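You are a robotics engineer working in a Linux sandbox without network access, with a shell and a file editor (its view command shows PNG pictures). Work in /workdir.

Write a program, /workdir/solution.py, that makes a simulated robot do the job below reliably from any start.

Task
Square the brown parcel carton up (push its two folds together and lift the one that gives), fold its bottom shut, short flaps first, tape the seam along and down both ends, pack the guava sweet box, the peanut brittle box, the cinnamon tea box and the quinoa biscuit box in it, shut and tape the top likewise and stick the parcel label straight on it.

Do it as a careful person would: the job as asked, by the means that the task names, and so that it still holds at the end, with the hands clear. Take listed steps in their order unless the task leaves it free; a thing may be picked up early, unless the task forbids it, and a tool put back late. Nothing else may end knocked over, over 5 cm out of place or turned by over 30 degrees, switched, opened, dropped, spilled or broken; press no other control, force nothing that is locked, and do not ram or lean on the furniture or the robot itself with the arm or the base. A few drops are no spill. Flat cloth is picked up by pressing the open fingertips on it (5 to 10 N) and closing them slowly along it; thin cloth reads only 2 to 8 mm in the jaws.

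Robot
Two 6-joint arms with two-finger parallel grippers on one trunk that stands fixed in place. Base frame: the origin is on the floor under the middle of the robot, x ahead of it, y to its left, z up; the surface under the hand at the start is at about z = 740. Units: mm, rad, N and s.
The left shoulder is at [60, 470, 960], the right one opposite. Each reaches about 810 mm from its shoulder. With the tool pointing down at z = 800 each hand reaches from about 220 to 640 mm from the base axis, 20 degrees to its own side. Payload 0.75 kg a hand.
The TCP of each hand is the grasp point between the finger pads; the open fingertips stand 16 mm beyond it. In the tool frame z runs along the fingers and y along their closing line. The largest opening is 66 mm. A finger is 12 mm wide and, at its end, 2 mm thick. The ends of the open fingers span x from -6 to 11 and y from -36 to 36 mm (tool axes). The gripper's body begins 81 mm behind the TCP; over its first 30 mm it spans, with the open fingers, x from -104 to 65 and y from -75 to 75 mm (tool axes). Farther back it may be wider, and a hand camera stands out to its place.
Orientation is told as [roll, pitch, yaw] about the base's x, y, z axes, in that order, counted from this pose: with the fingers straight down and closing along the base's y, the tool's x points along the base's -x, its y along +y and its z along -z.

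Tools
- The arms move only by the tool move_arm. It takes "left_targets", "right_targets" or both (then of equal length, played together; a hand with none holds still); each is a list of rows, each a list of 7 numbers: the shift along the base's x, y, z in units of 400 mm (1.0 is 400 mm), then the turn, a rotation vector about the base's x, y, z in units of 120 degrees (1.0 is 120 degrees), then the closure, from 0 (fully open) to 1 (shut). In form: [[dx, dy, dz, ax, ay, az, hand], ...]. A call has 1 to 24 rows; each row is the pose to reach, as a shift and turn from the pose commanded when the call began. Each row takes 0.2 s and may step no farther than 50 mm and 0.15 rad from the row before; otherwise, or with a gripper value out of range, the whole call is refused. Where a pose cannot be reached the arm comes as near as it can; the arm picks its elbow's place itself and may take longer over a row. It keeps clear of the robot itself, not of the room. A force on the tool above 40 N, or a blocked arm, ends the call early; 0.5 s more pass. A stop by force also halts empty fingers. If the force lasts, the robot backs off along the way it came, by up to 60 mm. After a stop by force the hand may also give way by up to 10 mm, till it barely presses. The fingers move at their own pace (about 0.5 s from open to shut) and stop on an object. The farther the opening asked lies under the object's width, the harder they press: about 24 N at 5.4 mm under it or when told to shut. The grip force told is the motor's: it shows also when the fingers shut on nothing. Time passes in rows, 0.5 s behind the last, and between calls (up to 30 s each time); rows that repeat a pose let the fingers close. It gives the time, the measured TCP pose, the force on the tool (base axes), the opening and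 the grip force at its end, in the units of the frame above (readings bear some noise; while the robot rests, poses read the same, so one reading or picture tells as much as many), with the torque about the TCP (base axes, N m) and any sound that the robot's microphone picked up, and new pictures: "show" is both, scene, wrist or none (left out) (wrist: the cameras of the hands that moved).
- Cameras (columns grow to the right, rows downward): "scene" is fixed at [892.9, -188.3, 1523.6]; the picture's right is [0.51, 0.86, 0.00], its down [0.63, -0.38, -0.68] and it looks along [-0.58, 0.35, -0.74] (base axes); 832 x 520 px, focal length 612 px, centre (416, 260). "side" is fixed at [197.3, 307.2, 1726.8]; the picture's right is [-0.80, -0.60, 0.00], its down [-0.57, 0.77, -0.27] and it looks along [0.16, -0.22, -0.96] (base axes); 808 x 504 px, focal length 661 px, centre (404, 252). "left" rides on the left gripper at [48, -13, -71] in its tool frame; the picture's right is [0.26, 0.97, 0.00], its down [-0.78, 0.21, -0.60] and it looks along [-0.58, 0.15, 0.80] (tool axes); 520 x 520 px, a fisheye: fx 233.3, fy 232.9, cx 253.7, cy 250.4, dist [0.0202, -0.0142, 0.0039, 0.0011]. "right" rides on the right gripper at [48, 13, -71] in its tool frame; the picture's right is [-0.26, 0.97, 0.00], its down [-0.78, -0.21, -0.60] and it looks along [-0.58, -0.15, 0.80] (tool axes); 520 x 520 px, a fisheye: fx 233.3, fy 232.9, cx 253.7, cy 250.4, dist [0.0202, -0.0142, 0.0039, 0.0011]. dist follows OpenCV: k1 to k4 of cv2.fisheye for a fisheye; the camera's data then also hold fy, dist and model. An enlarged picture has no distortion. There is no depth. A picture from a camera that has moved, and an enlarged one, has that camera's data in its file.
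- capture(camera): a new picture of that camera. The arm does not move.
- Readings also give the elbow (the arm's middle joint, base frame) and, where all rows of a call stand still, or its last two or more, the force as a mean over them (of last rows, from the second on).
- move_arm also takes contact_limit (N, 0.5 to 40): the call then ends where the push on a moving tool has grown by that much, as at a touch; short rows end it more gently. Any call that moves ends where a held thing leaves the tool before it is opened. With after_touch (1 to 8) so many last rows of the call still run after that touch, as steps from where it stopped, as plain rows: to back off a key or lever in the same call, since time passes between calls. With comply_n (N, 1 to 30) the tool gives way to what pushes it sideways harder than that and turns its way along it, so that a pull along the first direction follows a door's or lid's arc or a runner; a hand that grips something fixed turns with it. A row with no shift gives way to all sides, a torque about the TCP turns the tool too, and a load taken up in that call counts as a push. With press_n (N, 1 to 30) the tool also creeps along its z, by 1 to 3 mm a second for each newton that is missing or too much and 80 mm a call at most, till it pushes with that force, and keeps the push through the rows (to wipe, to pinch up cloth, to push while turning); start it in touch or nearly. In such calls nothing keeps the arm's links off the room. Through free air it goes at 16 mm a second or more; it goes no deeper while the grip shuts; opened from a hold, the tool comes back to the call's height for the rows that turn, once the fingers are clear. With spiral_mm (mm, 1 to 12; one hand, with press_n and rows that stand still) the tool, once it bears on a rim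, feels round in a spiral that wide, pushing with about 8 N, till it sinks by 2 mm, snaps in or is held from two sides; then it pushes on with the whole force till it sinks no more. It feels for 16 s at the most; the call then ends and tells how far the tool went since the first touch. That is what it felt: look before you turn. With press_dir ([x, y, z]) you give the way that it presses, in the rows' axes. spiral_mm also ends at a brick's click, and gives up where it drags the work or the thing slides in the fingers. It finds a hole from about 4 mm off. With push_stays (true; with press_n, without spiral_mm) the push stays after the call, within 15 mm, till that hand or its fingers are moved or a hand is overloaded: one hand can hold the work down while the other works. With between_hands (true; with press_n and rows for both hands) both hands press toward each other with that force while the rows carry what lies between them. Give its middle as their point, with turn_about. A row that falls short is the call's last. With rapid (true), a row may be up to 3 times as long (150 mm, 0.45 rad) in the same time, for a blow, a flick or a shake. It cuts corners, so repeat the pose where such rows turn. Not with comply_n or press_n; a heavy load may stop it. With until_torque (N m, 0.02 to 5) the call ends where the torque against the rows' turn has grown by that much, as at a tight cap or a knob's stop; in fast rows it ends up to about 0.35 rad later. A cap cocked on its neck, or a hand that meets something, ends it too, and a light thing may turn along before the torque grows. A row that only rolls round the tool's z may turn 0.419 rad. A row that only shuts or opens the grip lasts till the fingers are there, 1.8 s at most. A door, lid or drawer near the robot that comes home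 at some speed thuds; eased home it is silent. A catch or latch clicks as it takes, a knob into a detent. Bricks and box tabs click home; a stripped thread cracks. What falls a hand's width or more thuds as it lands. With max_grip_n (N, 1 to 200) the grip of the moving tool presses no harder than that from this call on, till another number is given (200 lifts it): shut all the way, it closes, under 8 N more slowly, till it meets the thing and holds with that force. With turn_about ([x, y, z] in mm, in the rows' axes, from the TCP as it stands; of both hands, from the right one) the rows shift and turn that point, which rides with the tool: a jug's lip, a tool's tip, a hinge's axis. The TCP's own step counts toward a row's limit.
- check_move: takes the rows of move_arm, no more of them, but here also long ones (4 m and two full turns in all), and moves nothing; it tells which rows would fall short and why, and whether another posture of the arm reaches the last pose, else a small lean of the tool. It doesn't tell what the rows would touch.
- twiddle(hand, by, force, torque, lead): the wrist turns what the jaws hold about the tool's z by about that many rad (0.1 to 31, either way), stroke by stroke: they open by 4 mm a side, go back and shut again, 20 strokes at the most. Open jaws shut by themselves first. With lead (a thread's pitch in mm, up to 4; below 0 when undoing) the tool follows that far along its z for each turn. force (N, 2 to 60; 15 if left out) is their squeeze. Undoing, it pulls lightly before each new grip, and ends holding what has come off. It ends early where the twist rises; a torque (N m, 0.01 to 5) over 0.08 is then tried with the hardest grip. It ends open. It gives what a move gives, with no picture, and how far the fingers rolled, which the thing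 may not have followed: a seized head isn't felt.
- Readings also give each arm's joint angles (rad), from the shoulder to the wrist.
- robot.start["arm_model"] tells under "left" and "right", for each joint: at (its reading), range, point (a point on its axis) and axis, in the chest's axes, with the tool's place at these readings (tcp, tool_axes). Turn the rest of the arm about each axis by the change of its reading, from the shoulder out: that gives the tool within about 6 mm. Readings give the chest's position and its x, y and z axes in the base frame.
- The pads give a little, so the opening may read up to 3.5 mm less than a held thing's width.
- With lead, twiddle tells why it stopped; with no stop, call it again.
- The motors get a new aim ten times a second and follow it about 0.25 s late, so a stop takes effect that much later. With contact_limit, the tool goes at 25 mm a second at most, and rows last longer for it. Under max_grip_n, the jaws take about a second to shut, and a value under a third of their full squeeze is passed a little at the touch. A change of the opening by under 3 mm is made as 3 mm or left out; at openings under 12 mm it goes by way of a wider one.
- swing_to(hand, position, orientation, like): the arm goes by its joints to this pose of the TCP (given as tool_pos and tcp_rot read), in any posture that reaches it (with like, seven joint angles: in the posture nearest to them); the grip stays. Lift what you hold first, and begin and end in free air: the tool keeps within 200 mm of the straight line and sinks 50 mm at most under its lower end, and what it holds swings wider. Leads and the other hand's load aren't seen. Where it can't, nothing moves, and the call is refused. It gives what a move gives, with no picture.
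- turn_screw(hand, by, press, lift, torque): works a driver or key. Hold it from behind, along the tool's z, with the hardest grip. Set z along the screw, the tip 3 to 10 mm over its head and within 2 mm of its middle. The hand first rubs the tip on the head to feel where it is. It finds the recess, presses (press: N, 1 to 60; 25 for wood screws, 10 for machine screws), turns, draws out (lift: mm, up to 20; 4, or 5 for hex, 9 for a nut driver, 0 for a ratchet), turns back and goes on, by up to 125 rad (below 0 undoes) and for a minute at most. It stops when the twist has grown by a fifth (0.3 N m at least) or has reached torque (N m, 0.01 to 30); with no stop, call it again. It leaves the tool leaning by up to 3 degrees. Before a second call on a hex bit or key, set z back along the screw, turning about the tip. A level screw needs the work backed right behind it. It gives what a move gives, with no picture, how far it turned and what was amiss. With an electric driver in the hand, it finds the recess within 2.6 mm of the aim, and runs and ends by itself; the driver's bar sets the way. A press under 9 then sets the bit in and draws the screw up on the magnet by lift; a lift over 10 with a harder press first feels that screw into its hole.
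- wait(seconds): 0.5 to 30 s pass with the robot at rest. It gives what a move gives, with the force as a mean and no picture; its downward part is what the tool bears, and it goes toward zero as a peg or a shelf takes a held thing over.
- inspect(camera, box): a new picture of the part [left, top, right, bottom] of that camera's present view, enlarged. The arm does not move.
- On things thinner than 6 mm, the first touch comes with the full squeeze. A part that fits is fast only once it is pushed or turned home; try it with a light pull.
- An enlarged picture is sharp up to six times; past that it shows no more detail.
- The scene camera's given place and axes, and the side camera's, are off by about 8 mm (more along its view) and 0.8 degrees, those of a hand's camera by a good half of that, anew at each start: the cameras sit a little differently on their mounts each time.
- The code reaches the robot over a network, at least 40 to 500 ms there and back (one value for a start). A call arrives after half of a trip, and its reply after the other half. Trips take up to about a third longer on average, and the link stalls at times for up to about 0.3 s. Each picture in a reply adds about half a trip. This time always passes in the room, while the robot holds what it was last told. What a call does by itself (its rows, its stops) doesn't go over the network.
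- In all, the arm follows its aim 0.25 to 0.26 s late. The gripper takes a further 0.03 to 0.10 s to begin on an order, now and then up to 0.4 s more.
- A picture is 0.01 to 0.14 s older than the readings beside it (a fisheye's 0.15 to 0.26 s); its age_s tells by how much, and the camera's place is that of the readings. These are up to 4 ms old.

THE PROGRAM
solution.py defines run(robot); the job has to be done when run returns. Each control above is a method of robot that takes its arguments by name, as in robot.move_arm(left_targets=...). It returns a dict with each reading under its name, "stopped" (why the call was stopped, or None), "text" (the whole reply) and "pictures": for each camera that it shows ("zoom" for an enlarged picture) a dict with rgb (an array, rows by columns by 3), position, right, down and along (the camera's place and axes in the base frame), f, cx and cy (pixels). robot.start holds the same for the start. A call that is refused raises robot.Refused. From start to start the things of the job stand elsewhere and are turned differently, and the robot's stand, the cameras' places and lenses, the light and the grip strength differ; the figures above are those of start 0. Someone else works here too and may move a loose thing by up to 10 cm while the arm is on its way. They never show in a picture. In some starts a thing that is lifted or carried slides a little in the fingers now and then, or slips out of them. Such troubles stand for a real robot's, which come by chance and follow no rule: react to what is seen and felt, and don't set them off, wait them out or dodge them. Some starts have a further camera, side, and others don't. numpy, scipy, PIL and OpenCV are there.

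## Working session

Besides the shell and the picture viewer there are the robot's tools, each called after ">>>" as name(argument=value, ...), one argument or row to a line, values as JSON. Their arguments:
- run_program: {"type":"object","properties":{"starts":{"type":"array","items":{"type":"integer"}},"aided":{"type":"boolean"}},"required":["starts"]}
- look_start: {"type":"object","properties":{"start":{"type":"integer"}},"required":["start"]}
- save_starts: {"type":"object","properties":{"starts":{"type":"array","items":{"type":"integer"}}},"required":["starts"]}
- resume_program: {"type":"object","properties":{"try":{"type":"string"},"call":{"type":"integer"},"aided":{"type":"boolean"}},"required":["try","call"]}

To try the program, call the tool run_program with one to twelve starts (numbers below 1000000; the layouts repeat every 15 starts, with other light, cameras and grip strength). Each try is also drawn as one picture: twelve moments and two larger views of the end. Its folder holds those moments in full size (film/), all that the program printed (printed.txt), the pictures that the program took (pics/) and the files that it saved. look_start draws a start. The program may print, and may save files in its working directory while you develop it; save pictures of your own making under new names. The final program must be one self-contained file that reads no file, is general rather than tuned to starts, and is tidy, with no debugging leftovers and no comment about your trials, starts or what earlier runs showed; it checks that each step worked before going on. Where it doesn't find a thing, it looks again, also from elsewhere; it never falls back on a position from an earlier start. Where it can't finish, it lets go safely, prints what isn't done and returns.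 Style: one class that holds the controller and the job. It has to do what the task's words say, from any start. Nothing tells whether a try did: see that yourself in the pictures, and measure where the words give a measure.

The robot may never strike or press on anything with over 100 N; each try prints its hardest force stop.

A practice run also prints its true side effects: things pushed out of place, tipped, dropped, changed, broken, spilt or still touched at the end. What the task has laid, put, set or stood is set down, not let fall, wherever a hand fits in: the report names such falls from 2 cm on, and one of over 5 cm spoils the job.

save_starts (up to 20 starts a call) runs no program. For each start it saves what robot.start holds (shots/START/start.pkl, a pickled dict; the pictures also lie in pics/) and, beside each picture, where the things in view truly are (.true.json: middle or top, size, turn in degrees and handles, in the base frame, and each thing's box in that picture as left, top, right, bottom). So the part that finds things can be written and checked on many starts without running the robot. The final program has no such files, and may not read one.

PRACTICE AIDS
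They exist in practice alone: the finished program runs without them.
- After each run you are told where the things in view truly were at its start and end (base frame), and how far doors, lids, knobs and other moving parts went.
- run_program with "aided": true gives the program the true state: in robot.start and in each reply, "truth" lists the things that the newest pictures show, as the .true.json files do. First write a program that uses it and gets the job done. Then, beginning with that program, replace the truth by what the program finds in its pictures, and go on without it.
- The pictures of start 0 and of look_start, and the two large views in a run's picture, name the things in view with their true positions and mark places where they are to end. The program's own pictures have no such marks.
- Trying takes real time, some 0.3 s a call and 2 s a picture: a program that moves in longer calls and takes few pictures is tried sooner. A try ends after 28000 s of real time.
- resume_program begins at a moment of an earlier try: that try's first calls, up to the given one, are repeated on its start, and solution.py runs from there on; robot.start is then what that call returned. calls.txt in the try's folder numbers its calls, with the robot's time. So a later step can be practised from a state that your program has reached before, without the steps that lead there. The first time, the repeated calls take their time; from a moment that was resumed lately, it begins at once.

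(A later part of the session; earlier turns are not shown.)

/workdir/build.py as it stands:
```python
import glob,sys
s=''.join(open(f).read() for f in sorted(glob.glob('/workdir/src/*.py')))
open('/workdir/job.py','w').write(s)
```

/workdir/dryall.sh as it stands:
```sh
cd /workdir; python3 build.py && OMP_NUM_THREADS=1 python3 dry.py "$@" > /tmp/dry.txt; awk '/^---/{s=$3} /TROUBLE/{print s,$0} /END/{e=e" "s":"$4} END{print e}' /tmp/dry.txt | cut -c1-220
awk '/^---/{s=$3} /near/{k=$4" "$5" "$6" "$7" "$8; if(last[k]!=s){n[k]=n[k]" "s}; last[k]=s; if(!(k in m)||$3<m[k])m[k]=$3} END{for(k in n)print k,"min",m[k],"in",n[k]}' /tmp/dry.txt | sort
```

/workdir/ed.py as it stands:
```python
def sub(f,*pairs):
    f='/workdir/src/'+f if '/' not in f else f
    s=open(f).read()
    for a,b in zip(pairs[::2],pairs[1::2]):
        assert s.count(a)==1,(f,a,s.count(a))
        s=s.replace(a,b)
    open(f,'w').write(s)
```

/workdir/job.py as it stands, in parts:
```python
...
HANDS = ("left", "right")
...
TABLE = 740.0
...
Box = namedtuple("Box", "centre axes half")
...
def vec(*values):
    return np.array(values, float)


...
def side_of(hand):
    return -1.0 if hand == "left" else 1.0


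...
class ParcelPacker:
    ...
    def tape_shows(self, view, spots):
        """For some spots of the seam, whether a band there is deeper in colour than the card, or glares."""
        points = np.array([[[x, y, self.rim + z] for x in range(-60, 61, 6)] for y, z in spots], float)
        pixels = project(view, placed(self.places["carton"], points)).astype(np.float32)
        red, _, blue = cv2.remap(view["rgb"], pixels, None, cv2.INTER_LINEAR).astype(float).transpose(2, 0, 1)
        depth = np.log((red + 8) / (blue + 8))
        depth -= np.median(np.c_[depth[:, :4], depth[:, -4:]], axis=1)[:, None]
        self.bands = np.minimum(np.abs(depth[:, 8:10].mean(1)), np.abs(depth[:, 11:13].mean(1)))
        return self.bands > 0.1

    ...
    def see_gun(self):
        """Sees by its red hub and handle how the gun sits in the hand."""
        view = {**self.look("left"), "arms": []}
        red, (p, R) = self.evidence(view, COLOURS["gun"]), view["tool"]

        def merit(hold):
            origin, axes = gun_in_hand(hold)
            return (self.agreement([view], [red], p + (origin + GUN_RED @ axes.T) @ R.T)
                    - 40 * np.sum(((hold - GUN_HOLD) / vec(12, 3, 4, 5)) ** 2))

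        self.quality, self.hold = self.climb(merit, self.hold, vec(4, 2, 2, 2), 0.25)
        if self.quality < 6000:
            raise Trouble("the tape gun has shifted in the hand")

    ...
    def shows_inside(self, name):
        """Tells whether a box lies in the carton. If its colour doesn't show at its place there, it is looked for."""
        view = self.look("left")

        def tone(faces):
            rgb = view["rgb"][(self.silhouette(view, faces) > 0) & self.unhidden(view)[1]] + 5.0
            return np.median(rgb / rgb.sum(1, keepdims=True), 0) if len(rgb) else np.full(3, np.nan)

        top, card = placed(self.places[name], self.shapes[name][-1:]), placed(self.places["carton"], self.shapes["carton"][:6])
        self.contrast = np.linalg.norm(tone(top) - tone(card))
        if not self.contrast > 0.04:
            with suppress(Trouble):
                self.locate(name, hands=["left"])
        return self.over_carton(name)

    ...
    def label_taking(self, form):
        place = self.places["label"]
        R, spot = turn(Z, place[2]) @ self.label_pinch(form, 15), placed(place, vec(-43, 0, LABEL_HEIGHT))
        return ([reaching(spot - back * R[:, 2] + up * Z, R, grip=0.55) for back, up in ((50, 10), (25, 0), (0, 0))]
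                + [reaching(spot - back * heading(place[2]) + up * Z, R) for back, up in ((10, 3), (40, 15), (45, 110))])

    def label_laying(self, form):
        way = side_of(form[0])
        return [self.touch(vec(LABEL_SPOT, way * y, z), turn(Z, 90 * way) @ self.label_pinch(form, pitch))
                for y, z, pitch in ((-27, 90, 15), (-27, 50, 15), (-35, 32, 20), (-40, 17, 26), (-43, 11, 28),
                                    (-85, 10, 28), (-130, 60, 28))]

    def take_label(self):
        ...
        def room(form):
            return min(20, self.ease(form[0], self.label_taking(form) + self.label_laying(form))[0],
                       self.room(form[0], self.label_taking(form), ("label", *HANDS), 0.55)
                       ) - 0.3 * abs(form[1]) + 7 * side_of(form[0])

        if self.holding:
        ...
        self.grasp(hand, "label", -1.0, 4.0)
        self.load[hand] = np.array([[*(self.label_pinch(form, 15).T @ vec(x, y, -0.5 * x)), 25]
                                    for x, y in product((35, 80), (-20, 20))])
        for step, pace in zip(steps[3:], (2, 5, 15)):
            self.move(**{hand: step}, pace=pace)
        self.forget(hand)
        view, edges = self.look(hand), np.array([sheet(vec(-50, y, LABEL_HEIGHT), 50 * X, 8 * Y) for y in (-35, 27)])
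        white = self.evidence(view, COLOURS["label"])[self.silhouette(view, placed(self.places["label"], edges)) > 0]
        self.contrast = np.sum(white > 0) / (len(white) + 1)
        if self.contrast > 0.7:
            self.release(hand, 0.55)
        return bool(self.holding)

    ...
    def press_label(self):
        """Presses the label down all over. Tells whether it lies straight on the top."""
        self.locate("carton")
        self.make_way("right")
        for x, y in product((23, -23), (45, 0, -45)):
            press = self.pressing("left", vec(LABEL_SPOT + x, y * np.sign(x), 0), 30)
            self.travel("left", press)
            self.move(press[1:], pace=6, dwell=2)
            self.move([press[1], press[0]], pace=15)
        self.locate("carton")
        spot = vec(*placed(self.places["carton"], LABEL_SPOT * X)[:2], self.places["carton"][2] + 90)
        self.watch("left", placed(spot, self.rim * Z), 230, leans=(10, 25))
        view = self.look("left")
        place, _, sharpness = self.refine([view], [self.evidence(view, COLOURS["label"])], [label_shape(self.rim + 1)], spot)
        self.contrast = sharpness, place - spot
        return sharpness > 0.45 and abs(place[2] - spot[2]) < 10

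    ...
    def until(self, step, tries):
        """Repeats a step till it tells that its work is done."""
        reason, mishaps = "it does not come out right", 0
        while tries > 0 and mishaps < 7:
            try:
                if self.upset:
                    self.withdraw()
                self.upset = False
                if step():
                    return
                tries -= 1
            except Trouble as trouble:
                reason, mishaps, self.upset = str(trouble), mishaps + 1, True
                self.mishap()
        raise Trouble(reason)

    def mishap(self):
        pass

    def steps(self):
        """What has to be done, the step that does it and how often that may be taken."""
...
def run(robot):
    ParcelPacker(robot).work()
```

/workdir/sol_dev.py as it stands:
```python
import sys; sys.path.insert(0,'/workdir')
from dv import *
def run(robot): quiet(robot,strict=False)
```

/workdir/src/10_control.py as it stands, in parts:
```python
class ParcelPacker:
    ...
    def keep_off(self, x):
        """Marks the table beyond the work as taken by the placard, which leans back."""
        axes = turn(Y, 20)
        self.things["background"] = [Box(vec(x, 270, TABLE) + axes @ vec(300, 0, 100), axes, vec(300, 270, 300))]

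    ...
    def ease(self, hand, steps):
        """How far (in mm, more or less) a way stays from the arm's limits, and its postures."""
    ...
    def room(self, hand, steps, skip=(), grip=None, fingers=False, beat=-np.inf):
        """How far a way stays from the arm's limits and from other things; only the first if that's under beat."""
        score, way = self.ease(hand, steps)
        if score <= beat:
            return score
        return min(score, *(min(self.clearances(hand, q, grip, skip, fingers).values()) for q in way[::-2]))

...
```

```bash
cd /workdir; time bash dryall.sh 2>&1 | tail -40 | cut -c1-200
```

```text
 0:24 1:24 2:24 3:24 4:24 5:24 6:24 7:24 8:24 9:24 10:24 11:24 12:24 13:24 14:24
background left put_back 1876  min -9 in  9 13
background left put_back 1878  min -38 in  9
background left take_gun 1511  min -35 in  9 13
background left travel 714  min -9 in  9 13
label right carry 1680  min -1 in  2 10 11
lim left grasp 29  min 6 in  5
lim right carry 1692  min 8 in  5
lim right release 1858  min 8 in  5
quinoa biscuit box right slide min 8 in  5
reach left carry 1680  min 3 in  5 9
reach left carry 1686  min 3 in  5 9
reach left stand_up 1208  min 6 in  1 4 5
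reach left travel 714  min 3 in  5 9 10
reach right travel 714  min 5 in  12
shoulder left stand_up 1202  min 8 in  4
shoulder left travel 714  min 6 in  4
table left both 1144  min 4 in  1 2 3 4 5 6 7 8 9 10 11 12 13 14
real	3m48.185s
user	7m19.294s
sys	0m0.347s
```

```bash
cd /workdir; python3 - <<'E'
from ed import *
sub('10_control.py','[Box(vec(x, 270, TABLE) + axes @ vec(300, 0, 100), axes, vec(300, 270, 300))]','[Box(vec(x, 250, TABLE) + axes @ vec(300, 0, 100), axes, vec(300, 250, 300))]')
sub('50_pack.py','''            return min(20, self.ease(form[0], self.label_taking(form) + self.label_laying(form))[0],
                       self.room(form[0], self.label_taking(form), ("label", *HANDS), 0.55)
                       ) - 0.3 * abs(form[1]) + 7 * side_of(form[0])
''','''            ease = self.ease(form[0], self.label_taking(form) + self.label_laying(form))[0]
            space = self.room(form[0], self.label_taking(form), ("label", *HANDS), 0.55)
            return min(20, ease, space) - 0.3 * abs(form[1]) + 7 * side_of(form[0])
''')
E
cat > final.py <<'E'
"""job.py without its logging hooks -> sol_final.py"""
import subprocess
subprocess.run(['python3','build.py'])
s=open('job.py').read()
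def r(a,b,n=1):
    global s
    assert s.count(a)==n,(a,s.count(a)); s=s.replace(a,b)
r('''        self.bands = np.minimum(np.abs(depth[:, 8:10].mean(1)), np.abs(depth[:, 11:13].mean(1)))
        return self.bands > 0.1''','''        return np.minimum(np.abs(depth[:, 8:10].mean(1)), np.abs(depth[:, 11:13].mean(1))) > 0.1''')
r('self.quality','quality',2)
r('''        self.contrast = np.linalg.norm(tone(top) - tone(card))
        if not self.contrast > 0.04:''','''        if not np.linalg.norm(tone(top) - tone(card)) > 0.04:''')
r('''        self.contrast = np.sum(white > 0) / (len(white) + 1)
        if self.contrast > 0.7:''','''        if np.sum(white > 0) > 0.7 * (len(white) + 1):''')
r('''        self.contrast = sharpness, place - spot\n''','')
r('''                self.mishap()\n''','')
r('''    def mishap(self):\n        pass\n\n''','')
assert 'self.contrast' not in s and 'self.bands' not in s
open('sol_final.py','w').write(s)
E
python3 final.py; python3 -m pyflakes sol_final.py 2>&1 | head; awk 'length>130' sol_final.py | wc -l; bash dryall.sh 9 13 | cut -c1-200; cp sol_dev.py solution.py
```

```text
python3.13: No module named pyflakes
3
 9:24 13:24
background left put_back 1876  min -9 in  9
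background left put_back 1878  min -38 in  9
background left take_gun 1511  min -35 in  9
background left travel 714  min -9 in  9
reach left carry 1680  min 8 in  9
reach left carry 1686  min 8 in  9
reach left travel 714  min 8 in  9
table left both 1144  min 4 in  9 13
```

>>> run_program(
  starts=[67,68,69,70,71,72,73,74,75,76,77,78],
  aided=true,
)

```text
start 67: the program ran to its end; ended at 1852 s after 782 calls; force stops 0; side effects: none; picture: runs/092_start67/film.png
truly, at the start (base frame, mm): brown parcel carton middle [376.0, 266.0, 742.0], turned -52.0 degrees; guava sweet box middle [370.0, -262.0, 768.0], turned 72.0 degrees; brown parcel carton inside top [340.0, 238.0, 818.0], turned -52.0 degrees; peanut brittle box middle [404.0, -156.0, 766.0], turned 72.0 degrees; cinnamon tea box middle [288.0, -236.0, 769.0], turned 72.0 degrees; quinoa biscuit box middle [322.0, -130.0, 767.0], turned 72.0 degrees; parcel label middle [526.0, -71.0, 815.0], turned -81.0 degrees; goods board middle [346.0, -196.0, 744.0], turned 72.0 degrees; brown parcel carton back bottom flap middle [399.0, 93.0, 751.0], turned to 0.0 degrees (shut 90.0, open 0.0); brown parcel carton left wall middle [354.0, 293.0, 748.0], turned to 2.0 degrees (shut 90.0, open 0.0); label feeder middle [552.0, -67.0, 777.0], turned -81.0 degrees; brown parcel carton left bottom flap middle [287.0, 241.0, 748.0], turned to 0.0 degrees (shut 90.0, open 0.0); brown parcel carton front bottom flap middle [306.0, 211.0, 742.0], turned to 0.0 degrees (shut 90.0, open 0.0); brown parcel carton back wall middle [468.0, 148.0, 751.0], turned to 178.0 degrees (shut 90.0, open 0.0); brown parcel carton left top flap middle [420.0, 346.0, 748.0], turned to 0.0 degrees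 (shut 90.0, open 0.0); brown parcel carton front top flap middle [445.0, 321.0, 742.0], turned to 0.0 degrees (shut 90.0, open 0.0)
truly, at the end (base frame, mm): brown parcel carton middle [486.0, 245.0, 792.0], turned -102.0 degrees; guava sweet box middle [463.0, 309.0, 766.0], turned 77.0 degrees; brown parcel carton inside top [411.0, 260.0, 748.0], turned -102.0 degrees; peanut brittle box middle [438.0, 194.0, 765.0], turned -99.0 degrees; cinnamon tea box middle [384.0, 326.0, 767.0], turned 83.0 degrees; quinoa biscuit box middle [360.0, 213.0, 765.0], turned -104.0 degrees; parcel label middle [380.0, 267.0, 845.0], turned -12.0 degrees; brown parcel carton left top flap middle [426.0, 330.0, 839.0], turned to 90.0 degrees (shut 90.0, open 0.0); brown parcel carton back top flap middle [372.0, 263.0, 843.0], turned to 90.3 degrees (shut 90.0, open 0.0); brown parcel carton front top flap middle [449.0, 252.0, 843.0], turned to 90.2 degrees (shut 90.0, open 0.0); brown parcel carton back wall middle [335.0, 271.0, 792.0], turned to 91.8 degrees (shut 90.0, open 0.0); brown parcel carton left wall middle [433.0, 367.0, 792.0], turned to 88.2 degrees (shut 90.0, open 0.0); brown parcel carton right top flap middle [395.0, 186.0, 839.0], turned to 90.0 degrees (shut 90.0, open 0.0); brown parcel carton left bottom flap middle [426.0, 330.0, 745.0], turned to 89.7 degrees (shut 90.0, open 0.0); brown parcel carton back bottom flap middle [372.0, 263.0, 742.0], turned to 90.0 degrees (shut 90.0, open 0.0); brown parcel carton right wall middle [388.0, 148.0, 792.0], turned to 88.2 degrees (shut 90.0, open 0.0)
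truly, parts that move: brown parcel carton back bottom flap turns from 90 (shut) to 0 (open) degrees: 0 at the start, -2.8 to 90.3 on the way, 90 at the end; brown parcel carton left wall turns from 90 (shut) to 0 (open) degrees: 2 at the start, 2 to 135 on the way, 88.2 at the end; brown parcel carton left bottom flap turns from 90 (shut) to 0 (open) degrees: 0 at the start, 0 to 141.7 on the way, 89.7 at the end; brown parcel carton front bottom flap turns from 90 (shut) to 0 (open) degrees: 0 at the start, -0.5 to 90.3 on the way, 90 at the end; brown parcel carton back wall turns from 90 (shut) to 0 (open) degrees: 178 at the start, 45 to 178 on the way, 91.8 at the end; brown parcel carton left top flap turns from 90 (shut) to 0 (open) degrees: 0 at the start, -0.6 to 132.4 on the way, 90 at the end; brown parcel carton front top flap turns from 90 (shut) to 0 (open) degrees: 0 at the start, -4.5 to 90.3 on the way, 90.2 at the end; brown parcel carton back top flap turns from 90 (shut) to 0 (open) degrees: 0 at the start, -0.9 to 90.3 on the way, 90.3 at the end
  64 TROUBLE the folds do not give [('square', 1083), ('push_folds', 99), ('push_folds', 1165)]
 782 END stage 24 t=1852

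start 68: the program ran to its end; ended at 1766 s after 738 calls; force stops 0; side effects: none; picture: runs/092_start68/film.png
truly, at the start (base frame, mm): guava sweet box middle [429.0, -81.0, 768.0], turned -111.0 degrees; brown parcel carton inside top [484.0, 291.0, 818.0], turned -120.0 degrees; peanut brittle box middle [389.0, -186.0, 766.0], turned -111.0 degrees; cinnamon tea box middle [509.0, -112.0, 769.0], turned -111.0 degrees; quinoa biscuit box middle [469.0, -217.0, 767.0], turned -111.0 degrees; parcel label middle [646.0, -82.0, 815.0], turned -88.0 degrees; brown parcel carton left bottom flap middle [466.0, 342.0, 748.0], turned to 0.0 degrees (shut 90.0, open 0.0); brown parcel carton front bottom flap middle [446.0, 313.0, 742.0], turned to 0.0 degrees (shut 90.0, open 0.0); brown parcel carton left wall middle [540.0, 299.0, 748.0], turned to 2.0 degrees (shut 90.0, open 0.0); brown parcel carton back bottom flap middle [371.0, 183.0, 751.0], turned to 0.0 degrees (shut 90.0, open 0.0); brown parcel carton back wall middle [448.0, 139.0, 751.0], turned to 178.0 degrees (shut 90.0, open 0.0); brown parcel carton left top flap middle [614.0, 257.0, 748.0], turned to 0.0 degrees (shut 90.0, open 0.0); brown parcel carton front top flap middle [600.0, 225.0, 742.0], turned to 0.0 degrees (shut 90.0, open 0.0); brown parcel carton right bottom flap middle [357.0, 151.0, 744.0], turned to -0.0 degrees (shut 90.0, open 0.0); brown parcel carton right wall middle [431.0, 108.0, 744.0], turned to 2.0 degrees (shut 90.0, open 0.0); brown parcel carton back top flap middle [526.0, 95.0, 751.0], turned to 0.0 degrees (shut 90.0, open 0.0)
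truly, at the end (base frame, mm): brown parcel carton middle [491.0, 243.0, 792.0], turned -102.0 degrees; guava sweet box middle [468.0, 307.0, 766.0], turned -105.0 degrees; brown parcel carton inside top [416.0, 258.0, 748.0], turned -102.0 degrees; cinnamon tea box middle [387.0, 326.0, 767.0], turned -99.0 degrees; quinoa biscuit box middle [360.0, 211.0, 765.0], turned 75.0 degrees; parcel label middle [387.0, 264.0, 845.0], turned -13.0 degrees; brown parcel carton left top flap middle [430.0, 330.0, 839.0], turned to 90.0 degrees (shut 90.0, open 0.0); brown parcel carton back top flap middle [377.0, 265.0, 843.0], turned to 90.3 degrees (shut 90.0, open 0.0); brown parcel carton front top flap middle [453.0, 250.0, 843.0], turned to 90.2 degrees (shut 90.0, open 0.0); brown parcel carton back wall middle [340.0, 273.0, 792.0], turned to 90.4 degrees (shut 90.0, open 0.0); brown parcel carton left wall middle [438.0, 367.0, 792.0], turned to 89.6 degrees (shut 90.0, open 0.0); brown parcel carton right top flap middle [400.0, 185.0, 839.0], turned to 90.0 degrees (shut 90.0, open 0.0); brown parcel carton left bottom flap middle [430.0, 330.0, 745.0], turned to 89.7 degrees (shut 90.0, open 0.0); brown parcel carton back bottom flap middle [377.0, 265.0, 742.0], turned to 90.0 degrees (shut 90.0, open 0.0); brown parcel carton right wall middle [393.0, 148.0, 792.0], turned to 89.6 degrees (shut 90.0, open 0.0); brown parcel carton front bottom flap middle [453.0, 250.0, 742.0], turned to 90.0 degrees (shut 90.0, open 0.0)
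truly, parts that move: brown parcel carton left bottom flap turns from 90 (shut) to 0 (open) degrees: 0 at the start, 0 to 140 on the way, 89.7 at the end; brown parcel carton front bottom flap turns from 90 (shut) to 0 (open) degrees: 0 at the start, -0.5 to 90.3 on the way, 90 at the end; brown parcel carton left wall turns from 90 (shut) to 0 (open) degrees: 2 at the start, 2 to 135 on the way, 89.6 at the end; brown parcel carton back bottom flap turns from 90 (shut) to 0 (open) degrees: 0 at the start, -4.3 to 90.3 on the way, 90 at the end; brown parcel carton back wall turns from 90 (shut) to 0 (open) degrees: 178 at the start, 45 to 178 on the way, 90.4 at the end; brown parcel carton left top flap turns from 90 (shut) to 0 (open) degrees: 0 at the start, -0.4 to 132.5 on the way, 90 at the end; brown parcel carton front top flap turns from 90 (shut) to 0 (open) degrees: 0 at the start, -3.5 to 90.3 on the way, 90.2 at the end; brown parcel carton right bottom flap turns from 90 (shut) to 0 (open) degrees: -0 at the start, -0 to 140.7 on the way, 89.7 at the end
 389 TROUBLE the peanut brittle box seems to have moved [('<lambda>', 1936), ('pack', 1730), ('carry', 1678)]
 738 END stage 24 t=1766

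start 69: the program ran to its end; ended at 1802 s after 718 calls; force stops 0; side effects: none; picture: runs/092_start69/film.png
truly, at the start (base frame, mm): brown parcel carton middle [466.0, 259.0, 742.0], turned -86.0 degrees; guava sweet box middle [451.0, -200.0, 768.0], turned 86.0 degrees; brown parcel carton inside top [421.0, 256.0, 818.0], turned -86.0 degrees; peanut brittle box middle [459.0, -88.0, 766.0], turned 86.0 degrees; cinnamon tea box middle [365.0, -193.0, 769.0], turned 86.0 degrees; quinoa biscuit box middle [373.0, -81.0, 767.0], turned 86.0 degrees; parcel label middle [584.0, -68.0, 815.0], turned -90.0 degrees; brown parcel carton front bottom flap middle [377.0, 253.0, 742.0], turned to 0.0 degrees (shut 90.0, open 0.0); brown parcel carton left bottom flap middle [379.0, 288.0, 748.0], turned to 0.0 degrees (shut 90.0, open 0.0); brown parcel carton back bottom flap middle [387.0, 104.0, 751.0], turned to 0.0 degrees (shut 90.0, open 0.0); brown parcel carton left wall middle [463.0, 294.0, 748.0], turned to 2.0 degrees (shut 90.0, open 0.0); brown parcel carton back wall middle [476.0, 110.0, 751.0], turned to 178.0 degrees (shut 90.0, open 0.0); goods board middle [412.0, -140.0, 744.0], turned 86.0 degrees; brown parcel carton left top flap middle [548.0, 300.0, 748.0], turned to 0.0 degrees (shut 90.0, open 0.0); brown parcel carton front top flap middle [554.0, 265.0, 742.0], turned to 0.0 degrees (shut 90.0, open 0.0); brown parcel carton back top flap middle [565.0, 116.0, 751.0], turned to 0.0 degrees (shut 90.0, open 0.0)
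truly, at the end (base frame, mm): brown parcel carton middle [486.0, 244.0, 792.0], turned -103.0 degrees; guava sweet box middle [464.0, 309.0, 766.0], turned 77.0 degrees; brown parcel carton inside top [411.0, 261.0, 748.0], turned -103.0 degrees; peanut brittle box middle [437.0, 198.0, 765.0], turned -100.0 degrees; cinnamon tea box middle [386.0, 327.0, 767.0], turned 79.0 degrees; quinoa biscuit box middle [356.0, 215.0, 765.0], turned 72.0 degrees; parcel label middle [379.0, 264.0, 845.0], turned -14.0 degrees; brown parcel carton back top flap middle [372.0, 265.0, 843.0], turned to 90.3 degrees (shut 90.0, open 0.0); brown parcel carton left top flap middle [428.0, 330.0, 839.0], turned to 90.0 degrees (shut 90.0, open 0.0); brown parcel carton front top flap middle [449.0, 252.0, 843.0], turned to 90.2 degrees (shut 90.0, open 0.0); brown parcel carton back wall middle [335.0, 273.0, 792.0], turned to 92.0 degrees (shut 90.0, open 0.0); brown parcel carton left wall middle [435.0, 368.0, 792.0], turned to 88.0 degrees (shut 90.0, open 0.0); brown parcel carton right top flap middle [393.0, 187.0, 839.0], turned to 90.0 degrees (shut 90.0, open 0.0); brown parcel carton left bottom flap middle [428.0, 330.0, 745.0], turned to 89.7 degrees (shut 90.0, open 0.0); brown parcel carton back bottom flap middle [372.0, 265.0, 742.0], turned to 90.0 degrees (shut 90.0, open 0.0); brown parcel carton right wall middle [385.0, 150.0, 792.0], turned to 88.0 degrees (shut 90.0, open 0.0)
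truly, parts that move: brown parcel carton front bottom flap turns from 90 (shut) to 0 (open) degrees: 0 at the start, 0 to 90.3 on the way, 90 at the end; brown parcel carton left bottom flap turns from 90 (shut) to 0 (open) degrees: 0 at the start, 0 to 141.3 on the way, 89.7 at the end; brown parcel carton back bottom flap turns from 90 (shut) to 0 (open) degrees: 0 at the start, -4.2 to 90.3 on the way, 90 at the end; brown parcel carton left wall turns from 90 (shut) to 0 (open) degrees: 2 at the start, 2 to 135 on the way, 88 at the end; brown parcel carton back wall turns from 90 (shut) to 0 (open) degrees: 178 at the start, 45 to 178 on the way, 92 at the end; brown parcel carton left top flap turns from 90 (shut) to 0 (open) degrees: 0 at the start, -0.3 to 132.6 on the way, 90 at the end; brown parcel carton front top flap turns from 90 (shut) to 0 (open) degrees: 0 at the start, -3.6 to 90.3 on the way, 90.2 at the end; brown parcel carton back top flap turns from 90 (shut) to 0 (open) degrees: 0 at the start, -0.9 to 90.3 on the way, 90.3 at the end
 718 END stage 24 t=1802

start 70: the program ran to its end; ended at 1925 s after 759 calls; force stops 0; side effects: none; picture: runs/092_start70/film.png
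truly, at the start (base frame, mm): brown parcel carton middle [543.0, 304.0, 742.0], turned -96.0 degrees; guava sweet box middle [415.0, -50.0, 768.0], turned -85.0 degrees; brown parcel carton inside top [498.0, 308.0, 818.0], turned -96.0 degrees; peanut brittle box middle [425.0, -162.0, 766.0], turned -85.0 degrees; cinnamon tea box middle [501.0, -43.0, 769.0], turned -85.0 degrees; quinoa biscuit box middle [510.0, -154.0, 767.0], turned -85.0 degrees; parcel label middle [624.0, -91.0, 815.0], turned -73.0 degrees; goods board middle [463.0, -102.0, 744.0], turned -85.0 degrees; brown parcel carton back bottom flap middle [439.0, 164.0, 751.0], turned to 0.0 degrees (shut 90.0, open 0.0); brown parcel carton front bottom flap middle [454.0, 313.0, 742.0], turned to 0.0 degrees (shut 90.0, open 0.0); brown parcel carton left bottom flap middle [462.0, 347.0, 748.0], turned to 0.0 degrees (shut 90.0, open 0.0); brown parcel carton back wall middle [528.0, 155.0, 751.0], turned to 178.0 degrees (shut 90.0, open 0.0); label feeder middle [649.0, -84.0, 777.0], turned -73.0 degrees; brown parcel carton left wall middle [546.0, 339.0, 748.0], turned to 2.0 degrees (shut 90.0, open 0.0); brown parcel carton back top flap middle [616.0, 146.0, 751.0], turned to 0.0 degrees (shut 90.0, open 0.0); brown parcel carton front top flap middle [631.0, 295.0, 742.0], turned to 0.0 degrees (shut 90.0, open 0.0)
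truly, at the end (base frame, mm): brown parcel carton middle [484.0, 241.0, 792.0], turned -103.0 degrees; guava sweet box middle [463.0, 304.0, 766.0], turned -104.0 degrees; brown parcel carton inside top [410.0, 258.0, 748.0], turned -103.0 degrees; peanut brittle box middle [436.0, 195.0, 765.0], turned -96.0 degrees; quinoa biscuit box middle [353.0, 212.0, 765.0], turned 74.0 degrees; parcel label middle [376.0, 268.0, 845.0], turned -12.0 degrees; brown parcel carton left top flap middle [426.0, 328.0, 839.0], turned to 90.0 degrees (shut 90.0, open 0.0); brown parcel carton back top flap middle [371.0, 264.0, 843.0], turned to 90.3 degrees (shut 90.0, open 0.0); brown parcel carton front top flap middle [447.0, 250.0, 843.0], turned to 90.2 degrees (shut 90.0, open 0.0); brown parcel carton back wall middle [334.0, 272.0, 792.0], turned to 91.3 degrees (shut 90.0, open 0.0); brown parcel carton left wall middle [434.0, 366.0, 792.0], turned to 88.7 degrees (shut 90.0, open 0.0); brown parcel carton right top flap middle [392.0, 185.0, 839.0], turned to 90.0 degrees (shut 90.0, open 0.0); brown parcel carton left bottom flap middle [426.0, 328.0, 745.0], turned to 89.7 degrees (shut 90.0, open 0.0); brown parcel carton back bottom flap middle [371.0, 264.0, 742.0], turned to 90.0 degrees (shut 90.0, open 0.0); brown parcel carton right wall middle [384.0, 148.0, 792.0], turned to 88.7 degrees (shut 90.0, open 0.0); brown parcel carton front bottom flap middle [447.0, 250.0, 742.0], turned to 90.0 degrees (shut 90.0, open 0.0)
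truly, parts that move: brown parcel carton back bottom flap turns from 90 (shut) to 0 (open) degrees: 0 at the start, -4.5 to 90.3 on the way, 90 at the end; brown parcel carton front bottom flap turns from 90 (shut) to 0 (open) degrees: 0 at the start, -0.3 to 90.3 on the way, 90 at the end; brown parcel carton left bottom flap turns from 90 (shut) to 0 (open) degrees: 0 at the start, 0 to 141.9 on the way, 89.7 at the end; brown parcel carton back wall turns from 90 (shut) to 0 (open) degrees: 178 at the start, 45 to 178 on the way, 91.3 at the end; brown parcel carton left wall turns from 90 (shut) to 0 (open) degrees: 2 at the start, 2 to 135 on the way, 88.7 at the end; brown parcel carton back top flap turns from 90 (shut) to 0 (open) degrees: 0 at the start, -1.5 to 90.3 on the way, 90.3 at the end; brown parcel carton front top flap turns from 90 (shut) to 0 (open) degrees: 0 at the start, -5.1 to 90.3 on the way, 90.2 at the end; brown parcel carton left top flap turns from 90 (shut) to 0 (open) degrees: 0 at the start, -0.7 to 132.5 on the way, 90 at the end
 137 !! stopped in row 9 (left hand): the held thing left the tool; the commanded pose is now the 
 311 TROUBLE the carton seems to have moved [('<lambda>', 1935), ('stand_up', 1201), ('confirm', 995)]
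 345 TROUBLE the guava sweet box seems to have moved [('<lambda>', 1936), ('pack', 1730), ('carry', 1678)]
 759 END stage 24 t=1924

start 71: the program ran to its end; ended at 1911 s after 788 calls; force stops 0; side effects: none; picture: runs/092_start71/film.png
truly, at the start (base frame, mm): brown parcel carton middle [372.0, 294.0, 742.0], turned -88.0 degrees; guava sweet box middle [328.0, -54.0, 768.0], turned -89.0 degrees; brown parcel carton inside top [327.0, 292.0, 818.0], turned -88.0 degrees; peanut brittle box middle [331.0, -166.0, 766.0], turned -89.0 degrees; cinnamon tea box middle [414.0, -52.0, 769.0], turned -89.0 degrees; quinoa biscuit box middle [417.0, -164.0, 767.0], turned -89.0 degrees; parcel label middle [533.0, -31.0, 815.0], turned -110.0 degrees; goods board middle [373.0, -109.0, 744.0], turned -89.0 degrees; brown parcel carton right bottom flap middle [294.0, 106.0, 744.0], turned to -0.0 degrees (shut 90.0, open 0.0); brown parcel carton back wall middle [377.0, 144.0, 751.0], turned to 178.0 degrees (shut 90.0, open 0.0); brown parcel carton back bottom flap middle [289.0, 141.0, 751.0], turned to 0.0 degrees (shut 90.0, open 0.0); label feeder middle [557.0, -40.0, 777.0], turned -110.0 degrees; brown parcel carton back top flap middle [466.0, 147.0, 751.0], turned to 0.0 degrees (shut 90.0, open 0.0); brown parcel carton left wall middle [371.0, 329.0, 748.0], turned to 2.0 degrees (shut 90.0, open 0.0); brown parcel carton left top flap middle [456.0, 332.0, 748.0], turned to 0.0 degrees (shut 90.0, open 0.0); brown parcel carton front top flap middle [461.0, 297.0, 742.0], turned to 0.0 degrees (shut 90.0, open 0.0)
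truly, at the end (base frame, mm): brown parcel carton middle [487.0, 243.0, 792.0], turned -102.0 degrees; guava sweet box middle [466.0, 310.0, 766.0], turned 76.0 degrees; brown parcel carton inside top [412.0, 259.0, 748.0], turned -102.0 degrees; peanut brittle box middle [439.0, 196.0, 765.0], turned -94.0 degrees; cinnamon tea box middle [385.0, 323.0, 767.0], turned -101.0 degrees; quinoa biscuit box middle [359.0, 212.0, 765.0], turned -105.0 degrees; parcel label middle [389.0, 265.0, 845.0], turned -12.0 degrees; brown parcel carton left top flap middle [427.0, 330.0, 839.0], turned to 90.0 degrees (shut 90.0, open 0.0); brown parcel carton back top flap middle [374.0, 265.0, 843.0], turned to 90.3 degrees (shut 90.0, open 0.0); brown parcel carton front top flap middle [450.0, 251.0, 843.0], turned to 90.2 degrees (shut 90.0, open 0.0); brown parcel carton back wall middle [336.0, 273.0, 792.0], turned to 90.9 degrees (shut 90.0, open 0.0); brown parcel carton left wall middle [435.0, 368.0, 792.0], turned to 89.1 degrees (shut 90.0, open 0.0); brown parcel carton right top flap middle [396.0, 186.0, 839.0], turned to 90.0 degrees (shut 90.0, open 0.0); brown parcel carton left bottom flap middle [427.0, 330.0, 745.0], turned to 89.7 degrees (shut 90.0, open 0.0); brown parcel carton back bottom flap middle [374.0, 265.0, 742.0], turned to 90.0 degrees (shut 90.0, open 0.0); brown parcel carton right wall middle [388.0, 149.0, 792.0], turned to 89.1 degrees (shut 90.0, open 0.0)
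truly, parts that move: brown parcel carton right bottom flap turns from 90 (shut) to 0 (open) degrees: -0 at the start, -0 to 141.4 on the way, 89.7 at the end; brown parcel carton back wall turns from 90 (shut) to 0 (open) degrees: 178 at the start, 45 to 178 on the way, 90.9 at the end; brown parcel carton back bottom flap turns from 90 (shut) to 0 (open) degrees: 0 at the start, -4.7 to 90.3 on the way, 90 at the end; brown parcel carton back top flap turns from 90 (shut) to 0 (open) degrees: 0 at the start, -1 to 90.3 on the way, 90.3 at the end; brown parcel carton left wall turns from 90 (shut) to 0 (open) degrees: 2 at the start, 2 to 135 on the way, 89.1 at the end; brown parcel carton left top flap turns from 90 (shut) to 0 (open) degrees: 0 at the start, -0.4 to 132.7 on the way, 90 at the end; brown parcel carton front top flap turns from 90 (shut) to 0 (open) degrees: 0 at the start, -3.7 to 90.3 on the way, 90.2 at the end; brown parcel carton left bottom flap turns from 90 (shut) to 0 (open) degrees: 0 at the start, 0 to 141.5 on the way, 89.7 at the end
 455 TROUBLE the quinoa biscuit box seems to have moved [('<lambda>', 1936), ('pack', 1730), ('carry', 1678)]
 517 !! stopped in row 9 (left hand): the held thing left the tool; the commanded pose is now the 
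 788 END stage 24 t=1911

start 72: the program ran to its end; ended at 1811 s after 696 calls; force stops 0; side effects: none; picture: runs/092_start72/film.png
truly, at the start (base frame, mm): brown parcel carton middle [528.0, 316.0, 742.0], turned -97.0 degrees; guava sweet box middle [505.0, -160.0, 768.0], turned 104.0 degrees; brown parcel carton inside top [484.0, 322.0, 818.0], turned -97.0 degrees; peanut brittle box middle [478.0, -52.0, 766.0], turned 104.0 degrees; cinnamon tea box middle [421.0, -181.0, 769.0], turned 104.0 degrees; quinoa biscuit box middle [395.0, -72.0, 767.0], turned 104.0 degrees; parcel label middle [650.0, -76.0, 815.0], turned -75.0 degrees; brown parcel carton left bottom flap middle [448.0, 362.0, 748.0], turned to 0.0 degrees (shut 90.0, open 0.0); brown parcel carton front bottom flap middle [440.0, 328.0, 742.0], turned to 0.0 degrees (shut 90.0, open 0.0); goods board middle [450.0, -116.0, 744.0], turned 104.0 degrees; brown parcel carton left wall middle [533.0, 351.0, 748.0], turned to 2.0 degrees (shut 90.0, open 0.0); brown parcel carton back bottom flap middle [421.0, 179.0, 751.0], turned to 0.0 degrees (shut 90.0, open 0.0); brown parcel carton right bottom flap middle [421.0, 144.0, 744.0], turned to -0.0 degrees (shut 90.0, open 0.0); brown parcel carton back wall middle [509.0, 168.0, 751.0], turned to 178.0 degrees (shut 90.0, open 0.0); brown parcel carton left top flap middle [617.0, 341.0, 748.0], turned to 0.0 degrees (shut 90.0, open 0.0); brown parcel carton front top flap middle [616.0, 305.0, 742.0], turned to 0.0 degrees (shut 90.0, open 0.0)
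truly, at the end (base frame, mm): brown parcel carton middle [484.0, 242.0, 792.0], turned -104.0 degrees; guava sweet box middle [465.0, 305.0, 766.0], turned -104.0 degrees; brown parcel carton inside top [410.0, 260.0, 748.0], turned -104.0 degrees; peanut brittle box middle [435.0, 193.0, 765.0], turned -100.0 degrees; cinnamon tea box middle [386.0, 323.0, 767.0], turned -103.0 degrees; parcel label middle [376.0, 262.0, 845.0], turned -13.0 degrees; brown parcel carton left top flap middle [428.0, 328.0, 839.0], turned to 90.0 degrees (shut 90.0, open 0.0); brown parcel carton back top flap middle [371.0, 263.0, 843.0], turned to 90.3 degrees (shut 90.0, open 0.0); brown parcel carton front top flap middle [447.0, 250.0, 843.0], turned to 90.2 degrees (shut 90.0, open 0.0); brown parcel carton back wall middle [334.0, 272.0, 792.0], turned to 92.2 degrees (shut 90.0, open 0.0); brown parcel carton left wall middle [435.0, 366.0, 792.0], turned to 87.8 degrees (shut 90.0, open 0.0); brown parcel carton right top flap middle [390.0, 186.0, 839.0], turned to 90.0 degrees (shut 90.0, open 0.0); brown parcel carton left bottom flap middle [428.0, 328.0, 745.0], turned to 89.7 degrees (shut 90.0, open 0.0); brown parcel carton back bottom flap middle [371.0, 263.0, 742.0], turned to 90.0 degrees (shut 90.0, open 0.0); brown parcel carton right wall middle [383.0, 148.0, 792.0], turned to 87.8 degrees (shut 90.0, open 0.0); brown parcel carton front bottom flap middle [447.0, 250.0, 742.0], turned to 90.0 degrees (shut 90.0, open 0.0)
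truly, parts that move: brown parcel carton left bottom flap turns from 90 (shut) to 0 (open) degrees: 0 at the start, 0 to 141.3 on the way, 89.7 at the end; brown parcel carton front bottom flap turns from 90 (shut) to 0 (open) degrees: 0 at the start, 0 to 90.3 on the way, 90 at the end; brown parcel carton left wall turns from 90 (shut) to 0 (open) degrees: 2 at the start, 2 to 135 on the way, 87.8 at the end; brown parcel carton back bottom flap turns from 90 (shut) to 0 (open) degrees: 0 at the start, -2.9 to 90.3 on the way, 90 at the end; brown parcel carton right bottom flap turns from 90 (shut) to 0 (open) degrees: -0 at the start, -0 to 143.2 on the way, 89.7 at the end; brown parcel carton back wall turns from 90 (shut) to 0 (open) degrees: 178 at the start, 45 to 178 on the way, 92.2 at the end; brown parcel carton left top flap turns from 90 (shut) to 0 (open) degrees: 0 at the start, -0.3 to 132.6 on the way, 90 at the end; brown parcel carton front top flap turns from 90 (shut) to 0 (open) degrees: 0 at the start, -2.7 to 90.3 on the way, 90.2 at the end
 696 END stage 24 t=1810

start 73: the program ran to its end; ended at 1596 s after 710 calls; force stops 0; side effects: none; picture: runs/092_start73/film.png
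truly, at the start (base frame, mm): guava sweet box middle [447.0, -311.0, 768.0], turned 88.0 degrees; brown parcel carton inside top [443.0, 248.0, 818.0], turned -115.0 degrees; peanut brittle box middle [451.0, -199.0, 766.0], turned 88.0 degrees; cinnamon tea box middle [361.0, -308.0, 769.0], turned 88.0 degrees; quinoa biscuit box middle [365.0, -196.0, 767.0], turned 88.0 degrees; parcel label middle [593.0, -101.0, 815.0], turned -84.0 degrees; goods board middle [406.0, -253.0, 744.0], turned 88.0 degrees; brown parcel carton back bottom flap middle [339.0, 131.0, 751.0], turned to 0.0 degrees (shut 90.0, open 0.0); brown parcel carton right bottom flap middle [328.0, 97.0, 744.0], turned to -0.0 degrees (shut 90.0, open 0.0); brown parcel carton right wall middle [405.0, 61.0, 744.0], turned to 2.0 degrees (shut 90.0, open 0.0); brown parcel carton right top flap middle [482.0, 25.0, 744.0], turned to -0.0 degrees (shut 90.0, open 0.0); brown parcel carton back wall middle [420.0, 93.0, 751.0], turned to 178.0 degrees (shut 90.0, open 0.0); brown parcel carton back top flap middle [500.0, 55.0, 751.0], turned to 0.0 degrees (shut 90.0, open 0.0); label feeder middle [619.0, -99.0, 777.0], turned -84.0 degrees; brown parcel carton front bottom flap middle [403.0, 266.0, 742.0], turned to 0.0 degrees (shut 90.0, open 0.0); brown parcel carton left bottom flap middle [421.0, 297.0, 748.0], turned to 0.0 degrees (shut 90.0, open 0.0)
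truly, at the end (base frame, mm): brown parcel carton middle [486.0, 242.0, 792.0], turned -103.0 degrees; guava sweet box middle [463.0, 302.0, 766.0], turned 76.0 degrees; brown parcel carton inside top [411.0, 258.0, 748.0], turned -103.0 degrees; peanut brittle box middle [437.0, 192.0, 765.0], turned -96.0 degrees; cinnamon tea box middle [384.0, 322.0, 767.0], turned 81.0 degrees; quinoa biscuit box middle [355.0, 211.0, 765.0], turned -106.0 degrees; parcel label middle [383.0, 264.0, 845.0], turned -13.0 degrees; brown parcel carton left top flap middle [427.0, 328.0, 839.0], turned to 90.0 degrees (shut 90.0, open 0.0); brown parcel carton back top flap middle [372.0, 262.0, 843.0], turned to 90.3 degrees (shut 90.0, open 0.0); brown parcel carton front top flap middle [448.0, 250.0, 843.0], turned to 90.2 degrees (shut 90.0, open 0.0); brown parcel carton back wall middle [335.0, 270.0, 792.0], turned to 92.0 degrees (shut 90.0, open 0.0); brown parcel carton left wall middle [434.0, 365.0, 792.0], turned to 88.0 degrees (shut 90.0, open 0.0); brown parcel carton right top flap middle [393.0, 184.0, 839.0], turned to 90.0 degrees (shut 90.0, open 0.0); brown parcel carton left bottom flap middle [427.0, 328.0, 745.0], turned to 89.7 degrees (shut 90.0, open 0.0); brown parcel carton back bottom flap middle [372.0, 262.0, 742.0], turned to 90.0 degrees (shut 90.0, open 0.0); goods board middle [406.0, -253.0, 744.0], turned 88.0 degrees
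truly, parts that move: brown parcel carton back bottom flap turns from 90 (shut) to 0 (open) degrees: 0 at the start, -4.3 to 90.3 on the way, 90 at the end; brown parcel carton right bottom flap turns from 90 (shut) to 0 (open) degrees: -0 at the start, -0 to 142.1 on the way, 89.7 at the end; brown parcel carton right wall turns from 90 (shut) to 0 (open) degrees: 2 at the start, 2 to 135 on the way, 88 at the end; brown parcel carton right top flap turns from 90 (shut) to 0 (open) degrees: -0 at the start, -0 to 136.8 on the way, 90 at the end; brown parcel carton back wall turns from 90 (shut) to 0 (open) degrees: 178 at the start, 45 to 178 on the way, 92 at the end; brown parcel carton back top flap turns from 90 (shut) to 0 (open) degrees: 0 at the start, -1.1 to 90.3 on the way, 90.3 at the end; brown parcel carton front bottom flap turns from 90 (shut) to 0 (open) degrees: 0 at the start, -0.4 to 90.3 on the way, 90 at the end; brown parcel carton left bottom flap turns from 90 (shut) to 0 (open) degrees: 0 at the start, 0 to 141.1 on the way, 89.7 at the end
 710 END stage 24 t=1596

start 74: the program ran to its end; ended at 1816 s after 747 calls; force stops 0; side effects: none; picture: runs/092_start74/film.png
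truly, at the start (base frame, mm): brown parcel carton middle [428.0, 264.0, 742.0], turned -88.0 degrees; guava sweet box middle [429.0, -196.0, 768.0], turned 95.0 degrees; brown parcel carton inside top [383.0, 262.0, 818.0], turned -88.0 degrees; peanut brittle box middle [419.0, -84.0, 766.0], turned 95.0 degrees; cinnamon tea box middle [343.0, -204.0, 769.0], turned 95.0 degrees; quinoa biscuit box middle [333.0, -92.0, 767.0], turned 95.0 degrees; parcel label middle [597.0, -66.0, 815.0], turned -67.0 degrees; brown parcel carton left wall middle [426.0, 299.0, 748.0], turned to 2.0 degrees (shut 90.0, open 0.0); brown parcel carton left top flap middle [511.0, 302.0, 748.0], turned to 0.0 degrees (shut 90.0, open 0.0); brown parcel carton front top flap middle [516.0, 267.0, 742.0], turned to 0.0 degrees (shut 90.0, open 0.0); brown parcel carton left bottom flap middle [341.0, 295.0, 748.0], turned to 0.0 degrees (shut 90.0, open 0.0); goods board middle [381.0, -144.0, 744.0], turned 95.0 degrees; brown parcel carton front bottom flap middle [339.0, 260.0, 742.0], turned to 0.0 degrees (shut 90.0, open 0.0); brown parcel carton back wall middle [433.0, 114.0, 751.0], turned to 178.0 degrees (shut 90.0, open 0.0); brown parcel carton back top flap middle [522.0, 117.0, 751.0], turned to 0.0 degrees (shut 90.0, open 0.0); brown parcel carton back bottom flap middle [345.0, 110.0, 751.0], turned to 0.0 degrees (shut 90.0, open 0.0)
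truly, at the end (base frame, mm): brown parcel carton middle [488.0, 240.0, 792.0], turned -102.0 degrees; guava sweet box middle [466.0, 303.0, 766.0], turned -107.0 degrees; brown parcel carton inside top [413.0, 256.0, 748.0], turned -102.0 degrees; peanut brittle box middle [440.0, 192.0, 765.0], turned 81.0 degrees; quinoa biscuit box middle [359.0, 210.0, 765.0], turned 75.0 degrees; parcel label middle [383.0, 262.0, 845.0], turned -13.0 degrees; brown parcel carton left top flap middle [428.0, 328.0, 839.0], turned to 90.0 degrees (shut 90.0, open 0.0); brown parcel carton back top flap middle [375.0, 264.0, 843.0], turned to 90.3 degrees (shut 90.0, open 0.0); brown parcel carton front top flap middle [450.0, 248.0, 843.0], turned to 90.2 degrees (shut 90.0, open 0.0); brown parcel carton back wall middle [337.0, 272.0, 792.0], turned to 90.4 degrees (shut 90.0, open 0.0); brown parcel carton left wall middle [436.0, 365.0, 792.0], turned to 89.6 degrees (shut 90.0, open 0.0); brown parcel carton right top flap middle [396.0, 184.0, 839.0], turned to 90.0 degrees (shut 90.0, open 0.0); brown parcel carton left bottom flap middle [428.0, 328.0, 745.0], turned to 89.7 degrees (shut 90.0, open 0.0); brown parcel carton back bottom flap middle [375.0, 264.0, 742.0], turned to 90.0 degrees (shut 90.0, open 0.0); brown parcel carton right wall middle [388.0, 146.0, 792.0], turned to 89.6 degrees (shut 90.0, open 0.0); brown parcel carton front bottom flap middle [450.0, 248.0, 742.0], turned to 90.0 degrees (shut 90.0, open 0.0)
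truly, parts that move: brown parcel carton left wall turns from 90 (shut) to 0 (open) degrees: 2 at the start, 2 to 135 on the way, 89.6 at the end; brown parcel carton left top flap turns from 90 (shut) to 0 (open) degrees: 0 at the start, -0.4 to 132.4 on the way, 90 at the end; brown parcel carton front top flap turns from 90 (shut) to 0 (open) degrees: 0 at the start, -3.1 to 90.3 on the way, 90.2 at the end; brown parcel carton left bottom flap turns from 90 (shut) to 0 (open) degrees: 0 at the start, 0 to 141.6 on the way, 89.7 at the end; brown parcel carton front bottom flap turns from 90 (shut) to 0 (open) degrees: 0 at the start, 0 to 90.3 on the way, 90 at the end; brown parcel carton back wall turns from 90 (shut) to 0 (open) degrees: 178 at the start, 45 to 178 on the way, 90.4 at the end; brown parcel carton back top flap turns from 90 (shut) to 0 (open) degrees: 0 at the start, -0.5 to 90.3 on the way, 90.3 at the end; brown parcel carton back bottom flap turns from 90 (shut) to 0 (open) degrees: 0 at the start, -5 to 90.3 on the way, 90 at the end
 196 !! stopped in row 5 (left hand): the held thing left the tool; the commanded pose is now the 
 197 TROUBLE the gun has slipped from the left hand [('tape', 1552), ('take_gun', 1511), ('move', 494)]
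 394 !! stopped in row 1 (right hand): the held thing left the tool; the commanded pose is now the
 395 TROUBLE the peanut brittle box has slipped from the right hand [('<lambda>', 1936), ('pack', 1727), ('hand_over', 1750)]
 747 END stage 24 t=1816

start 75: the program ran to its end; ended at 2080 s after 775 calls; force stops 0; side effects: none; picture: runs/092_start75/film.png
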